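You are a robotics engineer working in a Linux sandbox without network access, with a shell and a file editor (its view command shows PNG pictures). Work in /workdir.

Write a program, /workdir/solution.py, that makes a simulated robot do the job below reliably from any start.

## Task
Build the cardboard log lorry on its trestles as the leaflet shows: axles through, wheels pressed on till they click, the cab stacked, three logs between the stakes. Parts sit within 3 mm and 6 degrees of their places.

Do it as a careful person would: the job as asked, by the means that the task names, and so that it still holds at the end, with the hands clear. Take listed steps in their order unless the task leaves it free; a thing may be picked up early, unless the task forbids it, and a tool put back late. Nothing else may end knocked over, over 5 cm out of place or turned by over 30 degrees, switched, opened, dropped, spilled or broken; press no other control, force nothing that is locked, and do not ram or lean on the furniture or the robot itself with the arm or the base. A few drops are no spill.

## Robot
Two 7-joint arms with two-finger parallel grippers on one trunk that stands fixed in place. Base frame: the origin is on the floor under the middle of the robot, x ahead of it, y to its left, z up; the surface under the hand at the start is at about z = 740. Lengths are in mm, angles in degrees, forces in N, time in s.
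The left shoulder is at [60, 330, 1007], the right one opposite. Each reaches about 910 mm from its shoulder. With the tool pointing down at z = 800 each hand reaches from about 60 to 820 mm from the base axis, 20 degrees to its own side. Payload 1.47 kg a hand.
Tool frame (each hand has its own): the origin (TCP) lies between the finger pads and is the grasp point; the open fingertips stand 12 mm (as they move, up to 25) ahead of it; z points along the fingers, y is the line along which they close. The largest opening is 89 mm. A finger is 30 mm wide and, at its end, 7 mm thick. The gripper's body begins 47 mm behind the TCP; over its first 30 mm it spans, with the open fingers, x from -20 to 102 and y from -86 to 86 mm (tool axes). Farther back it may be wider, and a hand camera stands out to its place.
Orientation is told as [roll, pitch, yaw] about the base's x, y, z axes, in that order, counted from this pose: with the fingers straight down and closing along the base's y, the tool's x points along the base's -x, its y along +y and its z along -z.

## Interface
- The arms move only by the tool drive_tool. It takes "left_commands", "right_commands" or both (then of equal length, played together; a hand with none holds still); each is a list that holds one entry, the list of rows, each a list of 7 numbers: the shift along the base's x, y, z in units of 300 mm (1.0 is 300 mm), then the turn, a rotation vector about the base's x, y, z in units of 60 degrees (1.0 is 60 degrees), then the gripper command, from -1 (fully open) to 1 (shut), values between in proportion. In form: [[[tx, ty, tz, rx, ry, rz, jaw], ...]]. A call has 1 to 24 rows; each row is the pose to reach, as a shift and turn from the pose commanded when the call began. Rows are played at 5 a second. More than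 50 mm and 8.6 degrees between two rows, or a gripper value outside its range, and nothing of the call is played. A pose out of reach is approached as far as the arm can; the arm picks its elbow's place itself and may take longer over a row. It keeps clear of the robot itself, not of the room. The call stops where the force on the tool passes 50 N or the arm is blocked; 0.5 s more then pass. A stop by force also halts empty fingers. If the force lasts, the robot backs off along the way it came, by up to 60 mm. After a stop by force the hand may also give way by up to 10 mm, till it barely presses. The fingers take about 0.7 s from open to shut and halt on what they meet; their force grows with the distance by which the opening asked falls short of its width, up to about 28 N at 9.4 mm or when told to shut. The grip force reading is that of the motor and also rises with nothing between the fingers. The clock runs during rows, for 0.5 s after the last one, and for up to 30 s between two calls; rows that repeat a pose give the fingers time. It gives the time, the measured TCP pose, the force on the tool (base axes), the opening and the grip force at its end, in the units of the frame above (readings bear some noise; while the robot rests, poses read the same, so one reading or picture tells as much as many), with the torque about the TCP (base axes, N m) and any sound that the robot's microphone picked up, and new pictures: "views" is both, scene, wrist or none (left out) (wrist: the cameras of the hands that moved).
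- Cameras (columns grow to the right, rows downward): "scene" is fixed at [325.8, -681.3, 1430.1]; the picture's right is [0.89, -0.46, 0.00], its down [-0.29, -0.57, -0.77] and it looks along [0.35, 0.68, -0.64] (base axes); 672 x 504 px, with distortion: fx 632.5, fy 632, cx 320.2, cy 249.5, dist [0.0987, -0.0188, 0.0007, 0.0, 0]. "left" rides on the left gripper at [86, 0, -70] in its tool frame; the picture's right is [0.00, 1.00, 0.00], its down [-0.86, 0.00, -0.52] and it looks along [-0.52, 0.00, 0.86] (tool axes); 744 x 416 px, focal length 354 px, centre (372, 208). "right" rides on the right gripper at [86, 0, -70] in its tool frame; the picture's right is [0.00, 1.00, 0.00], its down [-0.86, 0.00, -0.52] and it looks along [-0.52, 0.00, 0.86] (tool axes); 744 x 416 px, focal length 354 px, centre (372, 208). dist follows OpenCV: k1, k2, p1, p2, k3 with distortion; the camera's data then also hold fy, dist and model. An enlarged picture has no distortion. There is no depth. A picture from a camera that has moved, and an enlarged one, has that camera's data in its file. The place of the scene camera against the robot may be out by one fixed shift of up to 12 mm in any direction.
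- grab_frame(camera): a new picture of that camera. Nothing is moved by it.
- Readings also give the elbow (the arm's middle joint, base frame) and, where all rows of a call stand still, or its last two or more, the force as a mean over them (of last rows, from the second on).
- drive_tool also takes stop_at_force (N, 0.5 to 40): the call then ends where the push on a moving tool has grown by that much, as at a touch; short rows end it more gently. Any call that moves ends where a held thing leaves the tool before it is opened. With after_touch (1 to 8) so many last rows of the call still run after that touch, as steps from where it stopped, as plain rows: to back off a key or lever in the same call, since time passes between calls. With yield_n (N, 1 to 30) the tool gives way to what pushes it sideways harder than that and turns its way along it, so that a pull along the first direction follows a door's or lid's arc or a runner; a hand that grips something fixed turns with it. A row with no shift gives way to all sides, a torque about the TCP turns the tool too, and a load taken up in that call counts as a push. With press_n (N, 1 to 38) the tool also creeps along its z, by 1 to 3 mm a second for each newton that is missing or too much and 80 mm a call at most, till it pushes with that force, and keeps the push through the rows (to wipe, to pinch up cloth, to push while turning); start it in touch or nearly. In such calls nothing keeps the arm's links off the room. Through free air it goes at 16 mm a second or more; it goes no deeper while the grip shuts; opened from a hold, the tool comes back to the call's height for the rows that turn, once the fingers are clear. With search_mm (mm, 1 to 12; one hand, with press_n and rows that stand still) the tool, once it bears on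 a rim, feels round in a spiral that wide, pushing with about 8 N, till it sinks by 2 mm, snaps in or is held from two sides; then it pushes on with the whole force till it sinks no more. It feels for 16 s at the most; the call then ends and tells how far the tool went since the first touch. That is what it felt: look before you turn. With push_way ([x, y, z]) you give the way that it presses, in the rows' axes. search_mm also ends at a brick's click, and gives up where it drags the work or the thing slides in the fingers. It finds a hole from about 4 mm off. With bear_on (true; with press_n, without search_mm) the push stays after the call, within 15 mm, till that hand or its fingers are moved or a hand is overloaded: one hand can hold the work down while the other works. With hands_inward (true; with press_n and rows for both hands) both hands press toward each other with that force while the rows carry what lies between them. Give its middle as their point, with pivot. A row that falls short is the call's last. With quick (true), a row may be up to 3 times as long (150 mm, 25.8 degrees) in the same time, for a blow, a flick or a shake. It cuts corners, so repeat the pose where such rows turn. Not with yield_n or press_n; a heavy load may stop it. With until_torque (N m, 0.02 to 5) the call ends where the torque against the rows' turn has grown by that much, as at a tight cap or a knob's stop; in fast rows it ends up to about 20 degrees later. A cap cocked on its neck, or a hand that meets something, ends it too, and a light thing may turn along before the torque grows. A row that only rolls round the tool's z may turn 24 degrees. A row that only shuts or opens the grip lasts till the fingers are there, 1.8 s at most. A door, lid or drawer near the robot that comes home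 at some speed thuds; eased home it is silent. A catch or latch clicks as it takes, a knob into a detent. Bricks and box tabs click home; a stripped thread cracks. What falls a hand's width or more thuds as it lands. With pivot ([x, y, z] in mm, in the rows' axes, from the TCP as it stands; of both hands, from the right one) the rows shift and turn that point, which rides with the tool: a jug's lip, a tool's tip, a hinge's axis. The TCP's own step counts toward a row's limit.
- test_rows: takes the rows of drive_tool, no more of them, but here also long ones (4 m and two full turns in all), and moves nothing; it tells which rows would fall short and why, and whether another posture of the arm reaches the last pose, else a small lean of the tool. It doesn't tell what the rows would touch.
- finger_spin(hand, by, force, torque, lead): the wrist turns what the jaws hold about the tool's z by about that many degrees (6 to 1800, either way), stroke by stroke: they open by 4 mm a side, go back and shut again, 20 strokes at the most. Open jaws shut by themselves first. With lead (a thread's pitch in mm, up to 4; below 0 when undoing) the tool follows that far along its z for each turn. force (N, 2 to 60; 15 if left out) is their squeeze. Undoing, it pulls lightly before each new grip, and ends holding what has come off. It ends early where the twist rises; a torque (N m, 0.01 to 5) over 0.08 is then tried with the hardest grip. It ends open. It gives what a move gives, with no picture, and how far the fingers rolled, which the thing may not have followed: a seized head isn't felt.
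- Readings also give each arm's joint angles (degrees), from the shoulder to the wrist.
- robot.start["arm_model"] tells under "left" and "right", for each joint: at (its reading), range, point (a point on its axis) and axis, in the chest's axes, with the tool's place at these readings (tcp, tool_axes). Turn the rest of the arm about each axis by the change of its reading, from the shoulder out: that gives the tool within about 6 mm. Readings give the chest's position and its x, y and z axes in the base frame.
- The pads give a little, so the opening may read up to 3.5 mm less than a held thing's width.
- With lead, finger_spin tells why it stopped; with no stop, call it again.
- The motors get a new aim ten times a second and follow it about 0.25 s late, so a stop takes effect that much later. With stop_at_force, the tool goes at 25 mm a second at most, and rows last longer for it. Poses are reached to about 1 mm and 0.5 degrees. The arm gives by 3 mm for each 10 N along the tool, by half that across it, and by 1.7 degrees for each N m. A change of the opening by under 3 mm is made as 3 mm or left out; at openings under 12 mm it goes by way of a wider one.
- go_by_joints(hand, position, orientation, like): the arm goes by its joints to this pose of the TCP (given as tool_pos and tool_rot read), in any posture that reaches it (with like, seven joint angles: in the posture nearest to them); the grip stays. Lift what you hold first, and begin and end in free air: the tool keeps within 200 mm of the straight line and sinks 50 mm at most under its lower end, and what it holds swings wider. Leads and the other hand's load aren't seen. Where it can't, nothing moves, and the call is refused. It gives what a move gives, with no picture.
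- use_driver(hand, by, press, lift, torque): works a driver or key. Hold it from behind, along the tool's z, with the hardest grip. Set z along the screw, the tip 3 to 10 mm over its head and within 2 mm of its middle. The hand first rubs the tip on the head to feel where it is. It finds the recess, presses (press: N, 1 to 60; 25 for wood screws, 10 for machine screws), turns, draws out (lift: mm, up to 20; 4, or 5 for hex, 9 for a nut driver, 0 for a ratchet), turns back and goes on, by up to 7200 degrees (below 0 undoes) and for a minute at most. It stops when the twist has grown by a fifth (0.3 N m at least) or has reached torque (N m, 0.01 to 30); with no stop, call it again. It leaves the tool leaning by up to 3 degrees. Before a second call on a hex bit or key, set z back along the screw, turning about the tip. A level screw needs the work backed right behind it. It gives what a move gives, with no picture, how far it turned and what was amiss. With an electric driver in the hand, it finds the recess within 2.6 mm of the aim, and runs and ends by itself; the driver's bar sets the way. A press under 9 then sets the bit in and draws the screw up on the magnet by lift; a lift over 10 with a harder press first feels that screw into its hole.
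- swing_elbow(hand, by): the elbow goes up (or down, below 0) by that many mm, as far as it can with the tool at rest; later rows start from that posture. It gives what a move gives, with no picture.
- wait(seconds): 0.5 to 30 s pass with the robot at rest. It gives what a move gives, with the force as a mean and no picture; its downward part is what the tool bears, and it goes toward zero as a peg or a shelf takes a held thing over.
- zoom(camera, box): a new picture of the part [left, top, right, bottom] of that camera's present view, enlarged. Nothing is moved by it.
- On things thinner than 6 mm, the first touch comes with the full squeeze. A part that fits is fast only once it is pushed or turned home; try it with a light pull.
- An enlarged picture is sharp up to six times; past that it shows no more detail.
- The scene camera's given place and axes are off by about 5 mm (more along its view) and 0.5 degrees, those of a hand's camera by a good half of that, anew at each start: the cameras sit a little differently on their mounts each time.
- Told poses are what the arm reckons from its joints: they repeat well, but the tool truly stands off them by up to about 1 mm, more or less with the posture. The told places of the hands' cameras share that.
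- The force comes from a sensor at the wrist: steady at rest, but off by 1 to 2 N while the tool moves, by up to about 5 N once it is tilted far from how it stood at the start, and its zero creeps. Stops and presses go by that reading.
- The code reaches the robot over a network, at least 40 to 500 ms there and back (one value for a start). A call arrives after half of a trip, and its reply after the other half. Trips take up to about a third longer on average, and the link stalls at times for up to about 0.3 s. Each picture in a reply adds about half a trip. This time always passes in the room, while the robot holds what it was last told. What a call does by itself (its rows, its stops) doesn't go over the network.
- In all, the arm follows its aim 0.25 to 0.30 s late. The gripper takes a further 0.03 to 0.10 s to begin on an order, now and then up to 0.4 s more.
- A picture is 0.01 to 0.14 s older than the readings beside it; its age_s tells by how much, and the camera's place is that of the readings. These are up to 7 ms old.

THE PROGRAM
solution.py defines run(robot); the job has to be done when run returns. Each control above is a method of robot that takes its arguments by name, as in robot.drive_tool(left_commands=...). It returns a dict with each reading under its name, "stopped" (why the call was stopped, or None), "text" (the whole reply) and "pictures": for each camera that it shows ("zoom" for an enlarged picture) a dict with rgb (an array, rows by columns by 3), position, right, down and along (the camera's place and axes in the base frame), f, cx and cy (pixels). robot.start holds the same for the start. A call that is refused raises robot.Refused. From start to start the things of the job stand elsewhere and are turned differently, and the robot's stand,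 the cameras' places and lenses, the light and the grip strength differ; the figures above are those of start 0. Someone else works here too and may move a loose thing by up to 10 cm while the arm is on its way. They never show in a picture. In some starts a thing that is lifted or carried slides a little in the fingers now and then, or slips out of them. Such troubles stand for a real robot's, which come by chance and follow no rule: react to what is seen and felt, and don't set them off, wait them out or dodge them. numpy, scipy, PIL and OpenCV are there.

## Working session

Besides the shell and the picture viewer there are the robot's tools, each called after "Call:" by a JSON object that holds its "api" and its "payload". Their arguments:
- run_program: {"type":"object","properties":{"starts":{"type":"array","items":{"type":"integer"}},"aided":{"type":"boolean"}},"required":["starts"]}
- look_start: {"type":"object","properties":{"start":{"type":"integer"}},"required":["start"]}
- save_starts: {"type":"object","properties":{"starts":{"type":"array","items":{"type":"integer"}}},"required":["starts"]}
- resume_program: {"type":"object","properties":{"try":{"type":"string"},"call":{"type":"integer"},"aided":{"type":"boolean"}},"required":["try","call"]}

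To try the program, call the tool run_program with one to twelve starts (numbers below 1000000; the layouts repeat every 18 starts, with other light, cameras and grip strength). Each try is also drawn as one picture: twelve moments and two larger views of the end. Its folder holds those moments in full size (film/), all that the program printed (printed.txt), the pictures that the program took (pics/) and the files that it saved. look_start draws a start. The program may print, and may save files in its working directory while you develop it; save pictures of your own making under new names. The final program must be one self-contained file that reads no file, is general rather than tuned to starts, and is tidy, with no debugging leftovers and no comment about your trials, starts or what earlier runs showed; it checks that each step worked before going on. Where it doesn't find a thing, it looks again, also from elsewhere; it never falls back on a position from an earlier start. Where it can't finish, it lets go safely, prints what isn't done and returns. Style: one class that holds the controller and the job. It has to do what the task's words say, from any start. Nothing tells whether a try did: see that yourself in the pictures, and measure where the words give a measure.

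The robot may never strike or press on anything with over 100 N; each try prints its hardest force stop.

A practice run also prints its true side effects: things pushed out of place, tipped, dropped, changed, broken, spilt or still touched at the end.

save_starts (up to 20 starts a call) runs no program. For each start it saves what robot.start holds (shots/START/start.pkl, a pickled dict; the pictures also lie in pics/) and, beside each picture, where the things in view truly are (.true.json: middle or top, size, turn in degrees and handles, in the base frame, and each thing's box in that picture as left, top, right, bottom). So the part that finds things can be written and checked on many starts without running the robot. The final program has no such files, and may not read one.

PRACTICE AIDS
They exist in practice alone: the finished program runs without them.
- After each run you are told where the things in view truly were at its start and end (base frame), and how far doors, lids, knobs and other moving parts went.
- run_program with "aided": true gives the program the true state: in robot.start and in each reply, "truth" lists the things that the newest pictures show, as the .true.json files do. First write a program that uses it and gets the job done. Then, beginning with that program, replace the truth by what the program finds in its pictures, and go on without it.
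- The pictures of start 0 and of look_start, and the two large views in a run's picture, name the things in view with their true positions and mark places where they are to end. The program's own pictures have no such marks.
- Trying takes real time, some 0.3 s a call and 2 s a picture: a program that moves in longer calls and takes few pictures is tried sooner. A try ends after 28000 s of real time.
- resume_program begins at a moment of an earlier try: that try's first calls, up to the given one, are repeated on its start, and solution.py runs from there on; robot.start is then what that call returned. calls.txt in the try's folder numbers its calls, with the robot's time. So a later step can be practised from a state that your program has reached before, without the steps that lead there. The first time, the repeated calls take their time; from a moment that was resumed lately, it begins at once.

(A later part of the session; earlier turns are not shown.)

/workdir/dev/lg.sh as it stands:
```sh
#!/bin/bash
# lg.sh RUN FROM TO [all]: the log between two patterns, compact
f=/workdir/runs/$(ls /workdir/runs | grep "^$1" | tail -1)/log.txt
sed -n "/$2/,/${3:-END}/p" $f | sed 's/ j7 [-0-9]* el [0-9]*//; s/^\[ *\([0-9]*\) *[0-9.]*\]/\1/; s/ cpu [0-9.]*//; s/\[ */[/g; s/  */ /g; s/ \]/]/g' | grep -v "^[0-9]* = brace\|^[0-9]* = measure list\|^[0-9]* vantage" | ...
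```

```bash
cd /workdir/dev; ./lg.sh 012 "INSTALL front wheel" "INSTALL stake 2"
```

```text
74 ==== INSTALL front wheel
74 pick wheel[20. -158.7 21.6] plan(right 5.9 w43 room 4.1 pick y-90 l45 put y-90 l45)
77 fit#1 wheel at [19.84 -159.03 21.34] d [-0.14 -0.29 -0.28] r [0.17 0. 0.38] q 0.93 n 39
81 = pick True
81 insert right front wheel
81 = vantage [-65.6 43.9 211.5]
85 measure right True
89 fit#2 wheel at [-38.08 -69.5 23.55] d [0.06 -0.45 1.42] r [0.04 0.7 0.09] q 0.63 n 77
89 fit#3 chassis at [24.42 -0.59 -0.14] d [0.05 -0.3 -0.19] r [-0.11 -0. 0.03] q 0.95 n 360
89 fit#4 axle at [-37.85 37.94 22.57] d [0.04 -0.08 0.] r [-0. 0. 0.03] q 0.48 n 39
89 brace left [-37.9 38. 22.6] [0. 1. 0.] 0.30
93 slide_in right [-38.2 -64.6 35.9] [-0. -1. -0.] 10.80
97 >R5 [-37.77 -73.39 35.52] y-90 l45 err [0.16 -2.66 -0.62] F [-0.2 -1. -0.2] w 43.2 g 24.5 4.0 stopped in row 5 (right hand): the force on the tool changed by as much a
97 = slide_in False
98 = vantage [-65.5 43.6 211.3]
99 >L24 [-61.19 49.18 192.2] y-96 l4 err [1.37 2.26 0.55] F [0.1 0.3 -0.2] w 88.4 g 0.1 
100 >L3 [-63.78 45.97 211.9] y-75 l0 err [1.76 2.38 0.56] F [0.2 0.5 -0.1] w 88.4 g 0.0 
101 measure right True
105 fit#5 wheel at [-37.51 -70.3 22.59] d [2.08 0.09 -0.09] r [-0.14 0.08 0.14] q 0.64 n 78
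105 fit#6 chassis at [24.81 -0.19 -0.16] d [0.39 0.4 -0.03] r [-0.08 0.01 0.84] q 0.96 n 359
105 fit#7 axle at [-37.9 38. 22.55] d [0.16 0.46 0.05] r [-0.03 0. 0.12] q 0.77 n 61
105 brace left [-37.9 38. 22.5] [0. 1. 0.] 0.30
109 slide_in right [-36.6 -64.5 36.] [-0. -1. -0.] 10.80
113 >R5 [-36.14 -73.08 35.89] y-89 l44 err [-0.4 -3.2 -0.18] F [0.1 -1.2 -0.7] w 43.2 g 25.2 4.0 stopped in row 5 (right hand): the force on the tool changed by as much a
113 = slide_in False
114 = vantage [-64.2 43.6 211.5]
116 >L3 [-64.47 45.14 210.6] y-75 l0 err [-0.26 1.56 -0.87] F [0.1 0.2 -0.2] w 88.7 g 0.1 
116 measure right True
120 fit#8 wheel at [-35.7 -70.14 22.63] d [-2.29 -0.03 1.99] r [0.05 4.04 -0.04] q 0.64 n 79
120 fit#9 chassis at [25.19 0.1 -0.19] d [0.38 0.3 -0.02] r [-0.01 -0.01 -0.44] q 0.97 n 358
120 fit#10 axle at [-37.1 39.35 22.52] d [0.14 0.57 0.02] r [-0.02 0. 0.09] q 0.73 n 57
120 brace left [-37.1 39.3 22.5] [0. 1. 0.] 0.30
124 slide_in right [-36.4 -63.3 36.3] [-0. -1. -0.] 10.80
128 >R5 [-36.6 -71.92 36.24] y-89 l44 err [0.35 -2.68 -0.17] F [0.6 -1.3 -0.] w 43.2 g 25.1 4.0 stopped in row 5 (right hand): the force on the tool changed by as much as
128 = slide_in False
129 = vantage [-63.9 44.9 211.5]
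130 >L24 [-60.05 49.96 192.09] y-97 l4 err [0.99 1.7 0.38] F [0.7 0. 0.1] w 88.4 g 0.0 
131 >L3 [-63.33 47.04 212.19] y-75 l0 err [0.56 2.12 0.71] F [-0.2 0.1 0.] w 88.4 g 0.0 
131 measure right True
135 fit#11 wheel at [-36.44 -69.96 23.13] d [-1.67 0.07 0.07] r [-0.22 -3.94 0.26] q 0.64 n 75
135 fit#12 chassis at [25.35 -0.08 -0.16] d [0.16 -0.19 0.02] r [0.01 0.02 0.33] q 0.96 n 353
135 fit#13 axle at [-37.25 38.18 22.62] d [-0.09 -0.62 0.05] r [-0.02 -0. -0.04] q 0.76 n 60
135 brace left [-37.2 38.2 22.6] [0. 1. 0.] 0.30
139 slide_in right [-36. -64.4 36.2] [-0. -1. -0.] 10.80
143 >R5 [-35.81 -71.76 35.6] y-89 l44 err [0.23 -2.32 -0.72] F [0. -3.5 0.] w 43.2 g 24.9 4.0 
143 wiggle right [-0. -1. -0.]
144 >R20 [-36.61 -71.56 36.2] y-89 l44 err [-0.57 -2.12 -0.12] F [0.3 -3.4 0.1] w 43.2 g 24.7 
145 >R2 [-35.71 -69.46 36.2] y-89 l44 err [0.33 -5.82 -0.13] F [0.3 -1.2 -0.2] w 43.2 g 25.4 4.0 stopped in row 2 (right hand): the force on the tool changed by as much a
145 = slide_in False
146 = insert False
146 lay_down right [20. -280. 21.5]
148 let_go right loose
150 = lay_down True
150 pick wheel[94.9 -158.8 21.7] plan(right 4.9 w43 room 4.2 pick y-90 l45 put y-89 l45)
153 fit#14 wheel at [95.47 -158.89 21.76] d [0.55 -0.11 0.03] r [-0.03 0. 0.22] q 0.83 n 35
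157 = pick True
157 insert right front wheel
157 = vantage [-63.3 43.8 211.7]
158 >L24 [-59.62 51.31 191.12] y-96 l4 err [0.84 4.11 -0.85] F [0.3 0.4 -0.1] w 88.7 g 0.0 
159 >L3 [-62.43 47.33 211.13] y-75 l0 err [0.83 3.57 -0.57] F [-0.4 0.2 -0.2] w 88.7 g 0.0 
162 measure right True
166 fit#15 wheel at [-34.97 -72.14 25.87] d [3.79 1.08 -1.65] r [-0.11 -0.8 -0.28] q 0.53 n 69
166 fit#16 chassis at [25.29 -0.03 -0.15] d [-0.06 0.05 0.01] r [0.07 -0.03 -0.42] q 0.96 n 375
166 fit#17 axle at [-36.98 39.6 22.65] d [0.06 0.94 -0.] r [-0.01 0. 0.05] q 0.65 n 51
166 brace left [-37. 39.6 22.6] [0. 1. 0.] 0.30
170 slide_in right [-36.3 -63.3 34.4] [0.01 -1. 0.] 8.80
174 >R5 [-35.77 -69.01 33.66] y-89 l46 err [-0.1 -2.01 -0.36] F [0. -2.8 0.] w 43.2 g 24.8 4.0 
174 wiggle right [0.01 -1. 0.]
175 >R20 [-35.77 -68.81 33.66] y-89 l46 err [-0.1 -1.81 -0.36] F [0.2 -3. -0.1] w 43.2 g 24.6 
175 = slide_in False
176 = vantage [-63.5 45.2 211.6]
178 measure right True
182 fit#18 wheel at [-35.54 -72.13 22.4] d [-2.55 -0.09 0.29] r [-0.1 -0.53 0.18] q 0.65 n 77
182 fit#19 chassis at [25.03 -0.37 -0.15] d [-0.26 -0.34 -0.01] r [-0.05 -0.01 0.16] q 0.95 n 357
182 fit#20 axle at [-37.46 38.74 22.63] d [-0.1 -0.37 0.03] r [-0.02 -0. -0.04] q 0.72 n 56
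182 brace left [-37.5 38.7 22.6] [0. 1. 0.] 0.30
186 slide_in right [-34.5 -64.1 34.9] [0.01 -1. 0.] 8.80
191 = slide_in True
191 let_go right fitted
193 = insert True
193 press_wheel right front wheel
193 brace left [-37.5 38.7 22.6] [0. 1. 0.] 0.30
194 brace right [-36.2 -48.5 23.2] [-0. -1. -0.] 1
203 >R2 [-36.41 -74.56 35.2] y-89 l35 err [-0.02 -1.95 0.71] F [-0.2 -3.3 1.2] w 0.0 g 19.5 
204 >L2 [-37.2 75.1 34.22] y91 l35 err [1.06 4.19 0.42] F [0.99 5.1 0.2] w 0.0 g 18.8 
204 >R2 [-36.31 -74.26 35.3] y-89 l35 err [0.34 -4.29 0.67] F [-1.4 -5.7 0.9] w 0.0 g 19.1 
205 >L2 [-37.3 74.8 34.12] y91 l35 err [1.76 7.29 0.27] F [0.59 8.4 0.69] w 0.0 g 19.2 
205 >R2 [-36.21 -74.36 35.3] y-89 l35 err [1.14 -7. 0.63] F [-0.8 -8.6 0.81] w 0.0 g 19.4 
206 >L2 [-37.5 74.6 33.92] y92 l35 err [2.53 10.3 -0.27] F [1.48 11. 0.49] w 0.0 g 18.6 
206 >R2 [-36.31 -74.26 35.4] y-89 l35 err [1.61 -9.69 0.72] F [-0.7 -11.4 1.31] w 0.0 g 18.9 
207 >L2 [-37.4 74.3 33.72] y92 l35 err [3.22 13.08 -0.89] F [0.48 14.5 0.69] w 0.0 g 19.1 
207 >R2 [-36.31 -74.26 35.4] y-89 l34 err [2.17 -12.61 0.58] F [-0.39 -14.3 1.11] w 0.0 g 19.1 
208 >L2 [-37.6 74. 33.82] y92 l35 err [4. 15.67 -1.49] F [1.17 16.7 0.19] w 0.0 g 19.1 
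208 >R2 [-36.21 -74.26 35.6] y-90 l34 err [2.84 -15.72 0.67] F [-1.89 -18. 2.21] w 0.0 g 18.9 
209 >L2 [-37.7 73.7 34.32] y92 l34 err [4.59 18.09 -1.53] F [1.17 18.9 -0.21] w 0.0 g 19.0 heard: snap
209 >R2 [-36.11 -73.76 35.5] y-90 l34 err [4.06 -18.49 0.22] F [-1.69 -21.2 2.31] w 0.0 g 19.5 heard: snap
210 = press_wheel True
210 check right front wheel
211 fit#21 chassis at [24.9 -0.22 -0.16] d [-0.13 0.15 -0.] r [-0. 0.08 0.4] q 1.00 n 103
212 fit#22 wheel at [-36.19 -39.94 23.69] d [-0.05 0.79 0.44] r [0.58 0.01 -0.49] q 0.62 n 26
212 offset wheel [-0.03 0.79 0.44] 0.90 mm 0.8 deg
212 = check True
212 ==== INSTALL rear wheel
212 pick wheel[19.1 -279.8 22.2] plan(right 3.7 w43 room 9.4 pick y-90 l45 put y-89 l46)
215 fit#23 wheel at [19.38 -280.53 22.27] d [0.24 -0.73 0.03] r [-0.05 -0. 0.18] q 0.76 n 32
219 = pick True
219 insert right rear wheel
219 = vantage [-18.6 42.6 182.2]
223 measure right True
227 fit#24 wheel at [87.68 -67.02 22.5] d [2.13 0.36 0.03] r [0.05 0.54 -0.2] q 0.71 n 79
227 fit#25 chassis at [24.95 -0.17 -0.16] d [0.05 0.04 -0.] r [0.02 -0.09 -0.04] q 0.97 n 393
227 fit#26 axle at [86.13 39.71 23.25] d [-0.11 -0.59 -0.01] r [-0. 0. -0.06] q 0.58 n 42
227 brace left [86.1 39.7 23.3] [0. 1. 0.] 0.30
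231 slide_in right [87.6 -64.3 35.7] [0.02 -1. 0.] 10.80
235 >R5 [88.05 -72.85 35.41] y-88 l46 err [-0.24 -2.42 -0.29] F [-0.3 -3.3 0.2] w 43.2 g 25.0 4.0 
235 wiggle right [0.02 -1. 0.]
236 >R20 [87.85 -72.65 35.71] y-88 l46 err [-0.44 -2.22 0.01] F [-0.3 -3.4 0.5] w 43.2 g 25.2 
236 = slide_in False
237 = vantage [-18.8 42. 182.3]
239 measure right True
243 fit#27 wheel at [88.01 -67.28 21.78] d [1.79 0.17 0.43] r [-0.11 0.22 0.12] q 0.69 n 77
243 fit#28 chassis at [24.74 -0.65 -0.14] d [-0.22 -0.48 0.02] r [0.04 -0. -0.86] q 0.97 n 395
243 fit#29 axle at [86.62 38.66 23.28] d [0.11 0.37 -0.02] r [-0. -0. 0.08] q 0.68 n 49
243 brace left [86.6 38.7 23.3] [0. 1. 0.] 0.30
247 slide_in right [86.6 -65.5 36.2] [0.02 -1. 0.] 10.80
251 >R5 [88.09 -74.23 36.36] y-89 l46 err [-0.09 -3.06 0.28] F [-0. -0.5 0.] w 43.2 g 24.7 4.0 stopped in row 5 (right hand): the force on the tool changed by as much as 
251 = slide_in False
252 = vantage [-19.4 41. 182.3]
253 >L24 [18.44 54.75 181.84] y-125 l19 err [0.45 1.94 -0.45] F [1.2 -0.3 -0.2] w 88.4 g 0.0 
254 >L12 [-18.74 42.68 181.96] y-45 l12 err [0.66 1.69 -0.33] F [0.8 0.1 -0.4] w 88.4 g 0.0 
254 measure right True
258 fit#30 wheel at [87.53 -68.23 22.44] d [-0.06 -0.02 -0.03] r [0.02 -0.16 0.02] q 0.71 n 79
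258 fit#31 chassis at [25.44 -0.25 -0.14] d [0.7 0.4 -0.] r [-0.04 -0. 0.52] q 0.97 n 389
258 fit#32 axle at [86.73 39.77 23.27] d [-0.22 0.13 0.02] r [0.01 0. -0.14] q 0.58 n 42
258 brace left [86.7 39.8 23.3] [0. 1. 0.] 0.30
262 slide_in right [87.4 -64.3 36.2] [0.02 -1. 0.] 10.80
266 >R5 [87.86 -73.42 35.33] y-89 l46 err [-0.54 -3.24 -0.59] F [0.2 -0.5 0.3] w 43.2 g 24.6 4.0 stopped in row 5 (right hand): the force on the tool changed by as much a
266 = slide_in False
267 = vantage [-18.8 42.1 182.3]
268 >L24 [18.3 55.63 181.52] y-125 l18 err [-0.18 1.72 -0.81] F [1.1 -0.3 -0.2] w 88.7 g 0.1 
269 measure right True
273 fit#33 wheel at [87.35 -68.99 22.16] d [-0.03 -0.11 -0.25] r [0.04 3.98 0.01] q 0.74 n 82
273 fit#34 chassis at [25.41 -0.17 -0.15] d [-0.03 0.08 -0.01] r [-0.06 -0.02 0.25] q 0.96 n 379
273 fit#35 axle at [86.57 40.74 23.25] d [0.06 0.6 0.01] r [-0.01 -0. 0.03] q 0.66 n 48
273 brace left [86.6 40.7 23.2] [0. 1. 0.] 0.30
277 slide_in right [87.8 -63.3 36.3] [0.02 -1. 0.] 10.80
281 >R5 [87.97 -71.41 35.82] y-89 l46 err [-0.53 -2.77 0.3] F [0. -2.9 0.6] w 43.2 g 25.1 4.0 
281 wiggle right [0.02 -1. 0.]
282 >R20 [88.27 -70.91 36.02] y-89 l46 err [-0.23 -2.27 0.5] F [0.4 -3.1 0.6] w 43.2 g 25.3 
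282 = slide_in False
283 = insert False
283 lay_down right [20. -280. 21.5]
285 let_go right loose
287 = lay_down True
287 pick wheel[19.4 -280.5 22.2] plan(right 3.6 w43 room 9.4 pick y-90 l45 put y-89 l46)
290 fit#36 wheel at [19.59 -280.87 22.33] d [0.18 -0.34 0.1] r [0.01 0. 0.3] q 0.64 n 27
294 = pick True
294 insert right rear wheel
294 = vantage [-18.6 43.1 182.4]
298 measure right True
302 fit#37 wheel at [87.39 -67.34 21.99] d [1.3 0.29 0.44] r [-0.19 0.81 0.11] q 0.65 n 73
302 fit#38 chassis at [24.97 -0.18 -0.13] d [-0.44 -0.01 0.03] r [0.06 0.01 -0.84] q 0.96 n 386
302 fit#39 axle at [86.78 40.98 23.28] d [0.04 1.18 -0.02] r [-0. -0. 0.03] q 0.70 n 48
302 brace left [86.8 41. 23.3] [0. 1. 0.] 0.30
306 slide_in right [86.7 -64.2 36.1] [0.01 -1. 0.] 8.80
310 >R5 [86.66 -70.22 36.04] y-90 l45 err [-0.17 -2.57 0.31] F [-0.2 -0.5 0.3] w 43.2 g 25.4 4.0 stopped in row 5 (right hand): the force on the tool changed by as much a
310 = slide_in False
311 = vantage [-19.5 43.3 182.4]
313 measure right True
317 fit#40 wheel at [87.68 -67.9 22.07] d [-0.11 0.43 -0.07] r [0.21 3.57 -0.38] q 0.74 n 86
317 fit#41 chassis at [25.27 -0.12 -0.16] d [0.3 0.06 -0.04] r [-0.04 -0.01 0.23] q 0.96 n 380
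317 fit#42 axle at [86.86 41.56 23.2] d [-0.05 0.26 -0.02] r [-0.01 0. -0.02] q 0.70 n 48
317 brace left [86.9 41.6 23.2] [0. 1. 0.] 0.30
321 slide_in right [86.6 -63.8 36.1] [0.01 -1. 0.] 8.80
325 >R5 [87.1 -69.84 35.92] y-90 l45 err [0.19 -2.98 -0.68] F [0.1 -3.5 0.5] w 43.2 g 24.9 4.0 
325 wiggle right [0.01 -1. 0.]
326 >R20 [86.8 -69.34 36.12] y-90 l45 err [-0.11 -2.48 -0.48] F [0.3 -3.5 0.6] w 43.2 g 24.9 
326 = slide_in False
327 = vantage [-19.1 43.9 182.4]
329 measure right True
333 fit#43 wheel at [87.28 -67.06 23.21] d [0.37 -0.34 -0.18] r [-0.08 0.11 0.21] q 0.68 n 76
333 fit#44 chassis at [24.82 -0.06 -0.11] d [-0.45 0.06 0.05] r [0.09 0.02 -0.85] q 0.96 n 392
333 fit#45 axle at [87.03 40.81 23.27] d [-0. 0.14 -0.02] r [-0. 0. -0.01] q 0.64 n 44
333 brace left [87. 40.8 23.3] [0. 1. 0.] 0.30
337 slide_in right [85.7 -64.7 35.7] [0.01 -1. 0.] 8.80
341 >R5 [86.58 -72.09 35.75] y-90 l45 err [0.15 -3.84 -0.01] F [0.3 -3.2 0.5] w 43.2 g 24.9 4.0 
341 wiggle right [0.01 -1. 0.]
342 >R20 [86.18 -71.59 35.85] y-90 l45 err [-0.25 -3.34 0.09] F [0.2 -3.7 0.6] w 43.2 g 25.1 
342 = slide_in False
343 = vantage [-20.1 43.1 182.3]
345 measure right True
349 fit#46 wheel at [87.69 -66.6 21.73] d [1.4 0.35 0.07] r [0.01 3.65 -0.13] q 0.66 n 73
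349 fit#47 chassis at [24.99 0.05 -0.1] d [0.17 0.11 0.02] r [-0.02 0.02 0.16] q 0.96 n 390
349 fit#48 axle at [87.07 39.92 23.25] d [-0.02 -1.18 -0.01] r [-0. 0. -0.01] q 0.59 n 44
349 brace left [87.1 39.9 23.2] [0. 1. 0.] 0.30
353 slide_in right [85.6 -63.5 36.2] [0.01 -1. 0.] 10.80
357 >R5 [85.77 -73.05 35.98] y-90 l46 err [0.01 -4.37 -0.58] F [0.3 -0.8 0.] w 43.2 g 24.8 4.0 stopped in row 5 (right hand): the force on the tool changed by as much as 
357 = slide_in False
358 = insert False
358 lay_down right [20. -280. 21.5]
360 let_go right loose
362 = lay_down True
362 pick wheel[20.6 -280.5 21.5] plan(right 3.7 w43 room 8.7 pick y-90 l45 put y-90 l46)
365 fit#49 wheel at [20.3 -280.69 21.42] d [-0.32 -0.21 -0.1] r [-0. 0. -0.05] q 0.67 n 28
369 = pick True
369 insert right rear wheel
369 = vantage [-20.5 42.2 182.3]
373 measure right True
377 fit#50 wheel at [86.63 -68.85 22.28] d [-0.3 0.3 0.36] r [-0.33 -3.02 0.32] q 0.72 n 83
377 fit#51 chassis at [24.92 0.19 -0.13] d [-0.07 0.14 -0.03] r [0.01 -0.02 0.25] q 0.95 n 380
377 fit#52 axle at [86.7 40.63 23.27] d [-0.11 0.29 0.02] r [-0.01 0. -0.09] q 0.62 n 46
377 brace left [86.7 40.6 23.3] [0. 1. 0.] 0.30
381 slide_in right [86.4 -62.9 36.3] [-0.01 -1. 0.] 10.80
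385 >R4 [87.07 -71.43 35.81] y-90 l44 err [0.66 -2.32 -0.55] F [0.1 -2.8 1.1] w 43.2 g 24.5 4.0 
385 wiggle right [-0.01 -1. 0.]
386 >R20 [87.07 -71.93 36.51] y-90 l44 err [0.66 -2.82 0.15] F [-0.1 -2.6 0.3] w 43.2 g 25.2 
386 = slide_in False
387 = vantage [-20.7 42.9 182.3]
388 >L24 [18.35 56.01 182.86] y-124 l19 err [1.12 1.56 0.56] F [0.7 -0.1 -0.7] w 88.7 g 0.1 
389 measure right True
393 fit#53 wheel at [86.6 -68.99 22.56] d [2.05 0.46 -0.27] r [-0.09 -0.26 -0.04] q 0.69 n 76
393 fit#54 chassis at [24.96 -0.18 -0.15] d [0.04 -0.37 -0.02] r [-0.04 -0. -0.58] q 0.96 n 380
393 fit#55 axle at [87.31 39.86 23.23] d [0.16 0.21 0.01] r [-0.01 -0. 0.1] q 0.66 n 49
393 brace left [87.3 39.9 23.2] [0. 1. 0.] 0.30
394 >L24 [64.52 79.81 96.49] y140 l29 err [1.15 1.2 0.91] F [1.5 -0.7 -0.2] w 0.0 g 18.2 
397 slide_in right [85.7 -63.6 36.] [-0.01 -1. 0.] 10.80
401 >R5 [85.81 -71.25 35.62] y-90 l45 err [0.66 -2.39 -0.19] F [-0.1 -3.7 0.7] w 43.2 g 24.6 4.0 
401 wiggle right [-0.01 -1. 0.]
402 >R20 [85.31 -71.05 35.72] y-90 l45 err [0.16 -2.19 -0.09] F [-0. -3.6 0.5] w 43.2 g 24.9 
402 = slide_in False
403 = vantage [-20.8 42.2 182.3]
405 measure right True
409 fit#56 wheel at [85.34 -68.34 22.24] d [2.12 -0.47 -0.07] r [0.27 -0.14 -0.14] q 0.66 n 76
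409 fit#57 chassis at [24.96 -0.07 -0.13] d [0. 0.11 0.03] r [-0.05 -0. 0.25] q 0.96 n 381
409 fit#58 axle at [87.11 40.02 23.23] d [-0.02 -0.24 0.] r [-0.01 0. -0.01] q 0.65 n 49
409 brace left [87.1 40. 23.2] [0. 1. 0.] 0.30
413 slide_in right [86.3 -63.5 35.9] [-0.01 -1. 0.] 10.80
417 >R5 [86.7 -72. 36.07] y-90 l45 err [0.86 -3.24 -0.05] F [0.2 -1.1 0.4] w 43.2 g 25.0 4.0 stopped in row 5 (right hand): the force on the tool changed by as much as wa
417 = slide_in False
418 = vantage [-20.6 42.3 182.4]
419 >L24 [18.18 56.88 182.96] y-125 l19 err [1.02 2.93 0.54] F [0.7 0. -0.7] w 88.7 g 0.1 
420 >L12 [-19.7 44.73 182.27] y-45 l12 err [0.93 2.39 -0.15] F [0.2 0.6 -0.7] w 88.7 g 0.1 
420 measure right True
424 fit#59 wheel at [86.12 -68.15 22.14] d [-0.22 0.41 -0.22] r [-0.22 4.04 0.11] q 0.69 n 75
424 fit#60 chassis at [25.59 0.22 -0.12] d [0.63 0.29 0.] r [-0.01 -0. 0.57] q 0.95 n 379
424 fit#61 axle at [87.18 42.15 23.23] d [-0.16 1.22 0.] r [-0.01 0. -0.11] q 0.68 n 47
424 brace left [87.2 42.1 23.2] [0. 1. 0.] 0.30
428 slide_in right [86.8 -63.2 36.1] [-0.01 -1. 0.] 8.80
432 >R5 [87.15 -70.42 35.68] y-90 l45 err [-0.15 -3.61 -0.13] F [-0.2 -1. 0.3] w 43.2 g 25.2 4.0 stopped in row 5 (right hand): the force on the tool changed by as much a
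432 = slide_in False
433 = insert False
433 lay_down right [20. -280. 21.5]
435 let_go right loose
437 = lay_down True
437 pick wheel[19.6 -279.7 22.2] plan(right 4.0 w43 room 9.3 pick y-90 l45 put y-90 l46)
440 fit#62 wheel at [19.83 -280.23 22.3] d [0.22 -0.57 0.11] r [-0.06 -0. 0.22] q 0.69 n 29
444 = pick True
444 insert right rear wheel
444 = vantage [-19.7 44.5 182.5]
448 measure right True
452 fit#63 wheel at [86.52 -66.11 22.5] d [1.9 -0.12 -0.14] r [-0.01 0.67 0.05] q 0.67 n 74
452 fit#64 chassis at [25.58 0.19 -0.15] d [-0.01 -0.03 -0.02] r [0.07 0.01 -0.02] q 0.96 n 397
452 fit#65 axle at [87.35 41.88 23.23] d [0.16 -0.18 -0.02] r [-0.01 -0. 0.1] q 0.62 n 43
452 brace left [87.3 41.9 23.2] [0. 1. 0.] 0.30
456 slide_in right [87. -63.5 36.1] [-0. -1. 0.] 8.80
460 >R4 [88.08 -70.58 35.79] y-90 l45 err [0.13 -2.83 -0.53] F [-0.4 -3.3 1.] w 43.2 g 24.6 4.0 
460 wiggle right [-0. -1. 0.]
461 >R20 [87.68 -70.38 35.79] y-90 l45 err [-0.27 -2.63 -0.53] F [0.3 -2.8 0.3] w 43.2 g 24.5 
461 = slide_in False
462 = vantage [-19.4 44.2 182.4]
464 measure right True
468 fit#66 wheel at [87.49 -66.33 21.87] d [-0.26 0.07 0.2] r [-0.06 4.09 0.08] q 0.65 n 71
468 fit#67 chassis at [24.99 -0.04 -0.14] d [-0.59 -0.23 0.] r [0.01 0. -0.54] q 0.95 n 390
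468 fit#68 axle at [87.16 40.67 23.22] d [0.01 -0.4 -0.02] r [-0. 0. -0.] q 0.67 n 46
468 brace left [87.2 40.7 23.2] [0. 1. 0.] 0.30
472 slide_in right [85.9 -62.9 36.5] [-0. -1. 0.] 10.80
476 >R5 [86.72 -70.76 36.15] y-90 l45 err [-0.36 -2.5 -0.77] F [-0.2 -3.6 0.6] w 43.2 g 25.2 4.0 
476 wiggle right [-0. -1. 0.]
477 >R20 [86.82 -70.46 37.05] y-90 l45 err [-0.26 -2.2 0.13] F [-0.2 -3.3 0.4] w 43.2 g 25.1 
477 = slide_in False
478 = vantage [-20.3 43. 182.4]
480 measure right True
484 fit#69 wheel at [86.31 -66.43 22.42] d [-0.16 -0.13 -0.05] r [0.06 3.95 -0.02] q 0.69 n 76
484 fit#70 chassis at [25.33 -0.34 -0.14] d [0.35 -0.3 0.] r [0.04 -0.01 0.11] q 0.97 n 398
484 fit#71 axle at [87.45 39.53 23.29] d [0.03 -0.93 0.02] r [-0.01 -0. 0.01] q 0.64 n 48
484 brace left [87.4 39.5 23.3] [0. 1. 0.] 0.30
488 slide_in right [86.5 -64.1 36.7] [-0. -1. 0.] 10.80
492 >R4 [86.62 -73.25 36.23] y-90 l45 err [-1.02 -2.57 -1.05] F [0.5 -3.2 0.4] w 43.2 g 24.5 4.0 
492 wiggle right [-0. -1. 0.]
493 >R20 [86.92 -72.75 36.63] y-90 l45 err [-0.72 -2.07 -0.65] F [-0.3 -3. 0.8] w 43.2 g 25.2 
493 = slide_in False
494 = vantage [-19.9 41.9 182.4]
496 measure right True
500 fit#72 wheel at [87.03 -67.09 22.78] d [2.1 -0.07 -0.51] r [0.15 3.88 -0.17] q 0.65 n 72
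500 fit#73 chassis at [25.11 -0.23 -0.13] d [-0.22 0.11 0.01] r [-0.01 0. -0.19] q 0.96 n 392
500 fit#74 axle at [87.37 38.43 23.3] d [0. -1.01 0.01] r [-0.01 -0. 0.01] q 0.67 n 48
500 brace left [87.4 38.4 23.3] [0. 1. 0.] 0.30
504 slide_in right [86.1 -65.1 36.4] [-0. -1. 0.] 10.80
508 >R4 [87.11 -73.28 35.97] y-90 l45 err [-0.09 -2.07 0.02] F [0. -3.3 0.8] w 43.2 g 25.1 4.0 
508 wiggle right [-0. -1. 0.]
509 >R20 [86.11 -73.78 36.17] y-90 l45 err [-1.09 -2.57 0.22] F [-0.5 -2.7 0.8] w 43.2 g 25.2 
509 = slide_in False
510 = insert False
510 lay_down right [20. -280. 21.5]
512 let_go right loose
514 = lay_down True
514 pick wheel[19. -280.5 22.2] plan(right 3.5 w43 room 9.4 pick y-90 l45 put y-91 l46)
517 fit#75 wheel at [18.86 -280.88 22.33] d [-0.19 -0.4 0.11] r [-0.04 -0. 0.01] q 0.64 n 27
521 = pick True
521 insert right rear wheel
521 = vantage [-20.5 40.8 182.4]
525 measure right True
529 fit#76 wheel at [85.53 -69.99 21.99] d [1.48 0.11 0.22] r [-0.02 4.46 -0.04] q 0.69 n 77
529 fit#77 chassis at [24.49 -0.66 -0.15] d [-0.63 -0.42 -0.02] r [-0.06 0. 0.66] q 0.96 n 381
529 fit#78 axle at [86.29 38.99 23.23] d [-0. 0.25 0.] r [-0. -0. 0.] q 0.58 n 42
529 brace left [86.3 39. 23.2] [0. 1. 0.] 0.30
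533 slide_in right [86.1 -65.3 36.4] [-0.01 -1. 0.] 10.80
537 >R5 [86.25 -73.9 36.15] y-89 l45 err [-0.73 -3.02 -0.72] F [0.1 -3.2 0.6] w 43.2 g 25.4 4.0 
537 wiggle right [-0.01 -1. 0.]
538 >R20 [86.35 -73.7 36.65] y-89 l45 err [-0.63 -2.82 -0.22] F [0.2 -2.9 0.6] w 43.2 g 25.2 
538 = slide_in False
539 = vantage [-20.7 41.3 182.4]
541 measure right True
545 fit#79 wheel at [86.61 -69.62 22.18] d [1.99 0.4 -0.05] r [0.33 -0.15 -0.53] q 0.67 n 74
545 fit#80 chassis at [24.62 -0.21 -0.13] d [0.13 0.45 0.01] r [-0.01 -0.01 -0.4] q 0.96 n 378
545 fit#81 axle at [86.78 38.64 23.26] d [0.08 -0.38 0.01] r [-0.01 -0. 0.06] q 0.72 n 52
545 brace left [86.8 38.6 23.3] [0. 1. 0.] 0.30
549 slide_in right [85.5 -65.6 36.4] [-0.01 -1. 0.] 10.80
553 >R5 [86.26 -73.58 37.17] y-90 l45 err [-0.64 -2.41 0.3] F [0.6 -2.1 0.3] w 43.2 g 25.0 4.0 
553 wiggle right [-0.01 -1. 0.]
554 >R20 [86.06 -73.98 36.37] y-90 l45 err [-0.84 -2.81 -0.5] F [0.2 -3. 0.6] w 43.2 g 25.2 
554 = slide_in False
555 = vantage [-20.7 41. 182.5]
557 measure right True
561 fit#82 wheel at [86.31 -69.36 22.55] d [-0.23 -0.08 1.87] r [0.25 3.97 -0.22] q 0.68 n 76
561 fit#83 chassis at [24.83 -0.21 -0.12] d [0.21 -0.01 0.01] r [0.03 0.01 -0.34] q 0.96 n 384
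561 fit#84 axle at [87.15 37.93 23.27] d [-0.07 -0.33 -0.] r [-0. 0. -0.03] q 0.59 n 43
561 brace left [87.2 37.9 23.3] [0. 1. 0.] 0.30
565 slide_in right [85.2 -66.3 36.6] [-0.01 -1. 0.] 10.80
569 >R5 [84.99 -75.2 36.18] y-91 l46 err [-1.46 -3.72 0.02] F [-0.1 -0.8 0.2] w 43.2 g 25.0 4.0 stopped in row 5 (right hand): the force on the tool changed by as much as
569 = slide_in False
570 = vantage [-20.8 40.3 182.4]
572 >L12 [-20.41 42.6 182.09] y-45 l12 err [0.41 2.34 -0.35] F [0.4 0.1 0.1] w 88.7 g 0.0 
572 measure right True
576 fit#85 wheel at [85.8 -69.11 22.] d [2.16 0.03 -0.13] r [-0. -0.17 0.01] q 0.69 n 77
576 fit#86 chassis at [24.87 0.15 -0.12] d [0.04 0.36 0.01] r [-0.03 -0. 0.44] q 0.96 n 381
576 fit#87 axle at [86.9 39.09 23.28] d [0. 0.31 0.01] r [-0. 0. -0.] q 0.61 n 44
576 brace left [86.9 39.1 23.3] [0. 1. 0.] 0.30
578 >L7 [87.3 86.05 69.63] y90 l34 err [0.3 -2.23 -0.62] F [1.4 -1.1 -0.1] w 0.0 g 20.3 
580 >L4 [86.43 74.82 34.84] y90 l35 err [-0.6 1.78 -0.24] F [1.8 -0.7 0.] w 0.0 g 19.8 4.0 
580 slide_in right [85.6 -65.2 36.4] [-0.01 -1. 0.] 10.80
585 = slide_in True
585 let_go right fitted
587 = insert True
587 press_wheel right rear wheel
587 brace left [86.9 39.1 23.3] [0. 1. 0.] 0.30
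588 brace right [86.6 -46.1 22.4] [-0. -1. -0.] 1
596 >L2 [87.63 75.42 35.24] y90 l35 err [0.06 2.23 -0.11] F [1.6 0.8 0.1] w 0.0 g 19.1 
596 >R2 [86.87 -74.05 33.82] y-90 l36 err [0.56 -1.12 0.12] F [-0.2 -2.7 1.6] w 0.0 g 19.1 
597 >L2 [88.13 74.72 35.94] y90 l34 err [0.64 5.16 0.71] F [1.6 4.4 0.3] w 0.0 g 19.2 
597 >R2 [86.58 -74.35 33.92] y-90 l35 err [0.77 -3.79 -0.08] F [0.2 -5.5 1.3] w 0.0 g 18.8 
598 >L2 [88.83 74.42 35.14] y90 l34 err [1.87 8.03 0.41] F [1.29 7.7 0.29] w 0.0 g 19.3 
598 >R2 [86.88 -74.45 34.02] y-90 l35 err [1.28 -6.71 -0.2] F [-0.8 -8.1 1.8] w 0.0 g 18.8 
599 >L2 [88.73 74.22 35.04] y90 l34 err [2.91 10.82 0.2] F [1.79 10. 0.39] w 0.0 g 18.9 
599 >R2 [86.78 -74.35 34.12] y-90 l35 err [1.93 -9.61 -0.47] F [0. -11. 0.7] w 0.0 g 19.5 
600 >L2 [88.63 74.02 35.14] y91 l34 err [3.76 13.48 0.06] F [0.49 13.8 1.49] w 0.0 g 19.4 
600 >R2 [87.48 -74.15 34.22] y-91 l35 err [3.13 -12.55 -0.42] F [-1.6 -14.4 3.] w 0.0 g 18.7 
601 >L2 [88.33 73.62 35.14] y91 l34 err [4.81 15.84 -0.48] F [1.19 15.9 0.79] w 0.0 g 19.1 
601 >R2 [86.78 -74.45 34.22] y-91 l35 err [3.93 -16.1 -1.14] F [0.7 -16.7 1.71] w 0.0 g 19.1 
602 >L2 [88.03 73.72 35.94] y91 l34 err [5.47 18.44 -0.08] F [1.39 17.9 0.09] w 0.0 g 19.2 heard: snap
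602 >R2 [86.77 -73.25 34.32] y-91 l34 err [4.37 -18.39 -1.46] F [-0.19 -19.5 2.31] w 0.0 g 19.2 heard: snap
603 = press_wheel True
603 check right rear wheel
604 fit#88 chassis at [24.66 -0.45 -0.11] d [-0.21 -0.6 0.01] r [0.07 -0.09 -0.04] q 1.00 n 102
605 fit#89 wheel at [86.91 -39.31 21.83] d [0.47 1.46 -0.63] r [-0.24 0. -0.2] q 0.62 n 26
605 offset wheel [0.46 1.45 -0.65] 1.66 mm 0.3 deg
605 = check True
605 ==== INSTALL bonnet
605 pick bonnet[126.9 -250. -0.3] plan(right 0.6 w68 room 9.4 pick y-132 l0 put y-90 l0)
608 fit#90 bonnet at [127.6 -251.05 -0.06] d [0.72 -1.04 0.27] r [0.06 0. -0.14] q 1.00 n 152
612 = pick True
612 insert right bonnet
612 = vantage [-216.2 50. 243.4]
613 >L15 [-217.09 51.89 242.85] y-15 l24 err [-0.88 1.92 -0.5] F [0.1 0.3 0.1] w 88.4 g 0.1 
614 measure right True
618 fit#91 bonnet at [-27.41 0.71 107.26] d [-1. -0.08 -0.31] r [-0.2 0.46 0.01] q 0.88 n 204
618 fit#92 chassis at [24.54 -0.4 -0.04] d [-0.12 0.05 0.07] r [-0.04 0.1 0.03] q 0.76 n 376
618 slide_in right [-39.9 -0.1 75.2] [-0. 0. 1.] 50.50
623 = slide_in True
623 let_go right fitted
625 = insert True
625 check right bonnet
626 fit#93 chassis at [24.43 -0.55 0.01] d [-0.11 -0.15 0.05] r [0.01 0.06 0.32] q 0.99 n 218
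627 fit#94 bonnet at [-27.43 -0.71 44.63] d [0.13 -0.26 -0.2] r [0.05 -0.02 -0.56] q 0.97 n 116
627 offset bonnet [0.13 -0.26 -0.2] 0.35 mm 0.6 deg
627 = check True
627 ==== INSTALL window
627 pick window[-138.9 -241. -0.4] plan(right 0.6 w40 room 9.8 pick y-139 l0 put y-90 l0)
630 fit#95 window at [-139.03 -241.26 -0.21] d [-0.09 -0.21 0.18] r [0.15 -0.07 -0.02] q 0.97 n 117
634 = pick True
634 insert right window
634 = vantage [-204.1 49.5 242.6]
636 measure right True
640 fit#96 window at [-27.09 0.21 108.46] d [-0.05 0.77 -0.3] r [-0.38 0.07 -0.04] q 0.90 n 159
640 fit#97 chassis at [24.48 -0.59 -0.1] d [0.05 -0.05 -0.11] r [-0.02 -0.06 -0.02] q 0.85 n 358
640 slide_in right [-27.9 -0.1 100.6] [0. 0. 1.] 28.10
645 = slide_in True
645 let_go right fitted
647 = insert True
647 check right window
648 fit#98 chassis at [24.61 -0.5 -0.03] d [0.12 0.09 0.07] r [-0.01 0.03 0.07] q 0.95 n 191
649 fit#99 window at [-27.19 -0.46 66.8] d [0.22 -0.08 -0.35] r [0.06 -0.12 0.1] q 0.99 n 97
649 offset window [0.22 -0.08 -0.35] 0.42 mm 0.2 deg
649 = check True
649 ==== INSTALL roof
649 pick roof[-70. -270. 7.8] plan(right 0.5 w44 room 7.3 pick y-90 l0 put y-90 l0)
652 fit#100 roof at [-69.99 -269.59 7.85] d [0.06 0.42 0.02] r [0.4 -0.12 0.08] q 1.00 n 118
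656 = pick True
656 insert right roof
656 = vantage [-204. 49.6 236.9]
658 measure right True
662 fit#101 roof at [-26.67 -0.25 107.29] d [-0.36 0.55 -0.34] r [-0.77 0.19 -0.03] q 0.98 n 170
662 fit#102 chassis at [24.58 -0.45 -0.03] d [-0.03 0.06 0.] r [0. -0. -0.02] q 0.86 n 286
662 slide_in right [-27.5 -0.1 113.1] [-0. 0. 1.] 7.90
667 = slide_in True
667 let_go right fitted
669 = insert True
669 check right roof
670 fit#103 chassis at [24.81 -0.56 0.02] d [0.23 -0.12 0.05] r [-0.05 -0. 0.04] q 0.97 n 187
671 fit#104 roof at [-26.79 -0.4 86.39] d [0.43 -0.05 -1.01] r [0.17 0.03 -0.25] q 1.00 n 118
671 offset roof [0.43 -0.05 -1.01] 1.10 mm 0.3 deg
671 = check True
671 ==== INSTALL stake 1
671 pick stake[-52. -169. 24.9] plan(right 11.1 w6 room 8.5 pick y-120 l45 put y-70 l45)
674 fit#105 stake at [-51.67 -168.93 24.94] d [0.31 0.12 0.07] r [0.1 -0.06 0.] q 0.95 n 55
678 = pick True
678 insert right stake 1
678 = vantage [-147.8 73.4 206.4]
680 measure right True
684 fit#106 stake at [30.72 23.07 81.39] d [-0.57 0.68 -0.43] r [-0.29 3.19 0.02] q 0.71 n 66
684 fit#107 chassis at [24.94 -0.58 -0.16] d [0.13 -0.01 -0.18] r [-0.01 -0.12 -0.04] q 0.92 n 196
684 slide_in right [37. -0.5 83.3] [-0. 0. 1.] 10.50
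689 = slide_in True
689 let_go right fitted
691 = insert True
691 check right stake 1
692 fit#108 chassis at [24.7 -0.48 -0.08] d [-0.24 0.09 0.08] r [-0.01 -0.18 0.26] q 0.98 n 57
693 fit#109 stake at [28.7 23.89 58.01] d [0.43 0.35 0.35] r [-1.03 -0.14 -0.] q 0.77 n 33
693 offset stake [0.44 0.35 -0.34] 0.66 mm 1.0 deg
693 = check True
693 ==== INSTALL stake 2
```

```bash
cd /workdir/runs/012_start5; python - <<'EOF'
import cv2, numpy as np
a=cv2.imread('f024_wheel.jpg'); b=cv2.imread('f026_axle.jpg'); c=cv2.imread('f089_wheel.jpg'); d=cv2.imread('f109_stake.jpg')
cv2.imwrite('/tmp/m.jpg', np.vstack([a,b,np.hstack([c,d])]))
EOF
cd /workdir/dev; ./lg.sh 012 "^. 580" "^. 586" all | cut -c1-120; ./lg.sh 012 "INSTALL stake 2" | grep -v "measure\|let_go\|= check\|= insert True\|= pick True\|^[0-9]* check\|^[0-9]* insert\|chassis at" | cut -c1-140
```

```text
580 >L4 [86.43 74.82 34.84] y90 l35 err [-0.6 1.78 -0.24] F [1.8 -0.7 0.] w 0.0 g 19.8 4.0 
580 slide_in right [85.6 -65.2 36.4] [-0.01 -1. 0.] 10.80
581 >R2 [85.78 -83.55 36.12] y-91 l46 err [0.01 -0.16 0.07] F [0.2 -0.1 0.3] w 43.2 g 25.0 4.0 
582 >R1 [85.58 -79.05 36.22] y-91 l46 err [0.12 0.74 -0.15] F [-0. 0.1 0.2] w 43.2 g 25.1 4.0 
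583 >R1 [85.08 -78.15 37.02] y-91 l46 err [-0.3 0.05 0.44] F [-0.2 -0.2 0.3] w 43.2 g 24.8 4.0 
584 >R5 [85.37 -71.05 36.52] y-91 l46 err [-0.5 -0.04 0.53] F [0.2 -0.4 0.8] w 43.2 g 24.3 4.0 
585 >R2 [85.67 -64.95 36.31] y-91 l46 err [-0.27 0.26 0.34] F [-0.1 -0.1 0.6] w 43.2 g 25.0 4.0 
585 = slide_in True
585 let_go right fitted
586 >R1 [85.67 -64.95 36.31] y-91 l46 err [-0.27 0.26 0.34] F [-0.3 -0.2 0.6] w 46.2 g 0.1 
693 ==== INSTALL stake 2
693 pick stake[-52. -125. 25.1] plan(right 11.0 w6 room 9.2 pick y-80 l45 put y-90 l45)
696 fit#110 stake at [-51.59 -125.33 25.21] d [0.41 -0.33 0.08] r [0.04 0.08 0.01] q 0.95 n 55
700 = vantage [-80.5 73.8 206.7]
706 fit#111 stake at [96.33 25.38 81.93] d [0.92 0.05 -1.06] r [-0.07 0.46 -0.07] q 0.78 n 77
706 slide_in right [96. -2.8 83.1] [-0.01 0. 1.] 10.50
711 = slide_in True
715 fit#114 stake at [96.53 24.4 58.2] d [0.04 0.21 0.41] r [-0.96 -0.17 0.] q 0.88 n 38
715 offset stake [0.04 0.41 -0.21] 0.46 mm 1.0 deg
715 ==== INSTALL stake 3
715 pick stake[-96. -125. 25.] plan(right 0.1 w6 room 18.8 pick y-80 l0 put y-80 l0)
715 park left
719 fit#115 stake at [-95.5 -125.77 24.96] d [0.47 -0.79 -0.03] r [-0.05 0.1 -0.01] q 0.79 n 46
723 = vantage [-147.8 26. 206.5]
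723 park right
730 fit#116 stake at [29.44 -22.27 81.53] d [-0.65 0.85 -0.02] r [0.13 2.17 0.01] q 0.89 n 50
730 slide_in right [28. -23.3 95.6] [-0. 0. 1.] 10.50
734 >R5 [28.84 -23.37 105.77] y-80 l2 err [0.59 -0.17 3.93] F [-0.4 0. 0.5] w 6.1 g 24.2 4.0 stopped in row 5 (right hand): the force on the
734 = slide_in False
735 = vantage [-147.9 25.9 206.4]
740 fit#118 stake at [28.77 -24.09 82.79] d [0.76 0.01 -0.69] r [0.11 2.01 -0.] q 0.93 n 52
740 slide_in right [28.2 -24.5 95.] [-0. 0. 1.] 10.50
745 = slide_in True
749 fit#121 stake at [29.15 -25.37 58.5] d [0.45 -1.1 0.63] r [0.26 0.04 0.] q 0.98 n 42
749 offset stake [0.45 0.62 1.1] 1.34 mm 0.3 deg
749 ==== INSTALL stake 4
749 pick stake[-96. -169. 25.1] plan(right 10.8 w6 room 8.6 pick y-110 l45 put y-100 l45)
752 fit#122 stake at [-95.87 -169.03 25.18] d [0.12 -0.08 0.05] r [0.08 -0.15 -0.01] q 0.93 n 54
756 = vantage [-79.9 25.8 206.7]
762 fit#123 stake at [97.31 -25.26 82.01] d [0.68 0.94 -0.28] r [-0.21 3.84 0.34] q 0.83 n 78
762 slide_in right [92.2 -49.2 83.6] [-0. 0. 1.] 10.50
767 = slide_in True
771 fit#126 stake at [97.28 -24.79 58.14] d [0.34 -0.36 0.33] r [-0.64 0.23 -0.] q 1.00 n 43
771 offset stake [0.34 0.33 0.36] 0.59 mm 0.7 deg
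771 ==== INSTALL log 1
771 pick log[-72. 170.1 12.8] plan(left 5.4 w20 room 9.1 pick y180 l0 put y180 l20)
774 fit#127 log at [-72.06 169.97 12.8] d [-0.03 -0.08 -0.03] r [-0. -0.07 -0.02] q 0.98 n 65
778 = vantage [7.6 -107.1 191.1]
784 fit#128 log at [61.85 -11.76 104.99] d [-2.08 0.29 -0.7] r [-0.1 -0.01 0.15] q 0.86 n 93
784 slide_in left [63.1 -3.7 75.4] [-0. -0. 1.] 36.00
789 = slide_in True
792 fit#131 log at [62.57 -12.08 54.84] d [-0.36 -1.27 0.01] r [0. -0.02 -0.26] q 0.92 n 48
792 offset log [-1.27 0.36 0.01] 1.32 mm 0.3 deg
792 ==== INSTALL log 2
792 pick log[-72. 235. 12.9] plan(left 3.2 w20 room 9.2 pick y180 l0 put y180 l10)
794 fit#132 log at [-72.06 235.06 12.84] d [-0.07 0.01 -0.06] r [-0. -0.06 0.01] q 0.95 n 63
798 = vantage [7.5 -86.4 191.2]
803 fit#133 log at [61.37 8.47 104.94] d [-2.15 0.42 -0.18] r [-0.13 -0.19 0.08] q 0.92 n 107
803 slide_in left [62.4 20.4 81.6] [-0. -0. 1.] 29.00
808 = slide_in True
812 fit#136 log at [63.43 9.05 54.73] d [0.49 -0.78 -0.01] r [0. -0.52 -1.44] q 0.67 n 29
812 offset log [-0.78 -0.49 -0.01] 0.92 mm 1.5 deg
812 ==== INSTALL log 3
812 pick log[-72.1 300. 12.9] plan(left 3.9 w20 room 9.2 pick y180 l0 put y180 l20)
814 fit#137 log at [-72.02 300.08 12.92] d [0.03 0.04 -0.02] r [0. 0.01 0.] q 0.98 n 65
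818 = vantage [63. -182.1 228.6]
822 locate left True [-1.12 -1.03 -0.32] [-0.05 -0.02 0.08]
824 fit#138 log at [61.09 -1.87 104.45] d [0.77 0.3 -0.24] r [-0.11 -0.17 0.14] q 0.87 n 97
824 slide_in left [61.9 6.7 96.9] [-0. -0. 1.] 14.90
830 = slide_in True
833 fit#141 log at [63.43 -0.69 71.67] d [0.56 -0.19 -0.33] r [0. 0.76 -0.44] q 0.85 n 44
833 offset log [-0.19 -0.56 -0.33] 0.68 mm 0.9 deg
833 park left
834 park right
836 END
```

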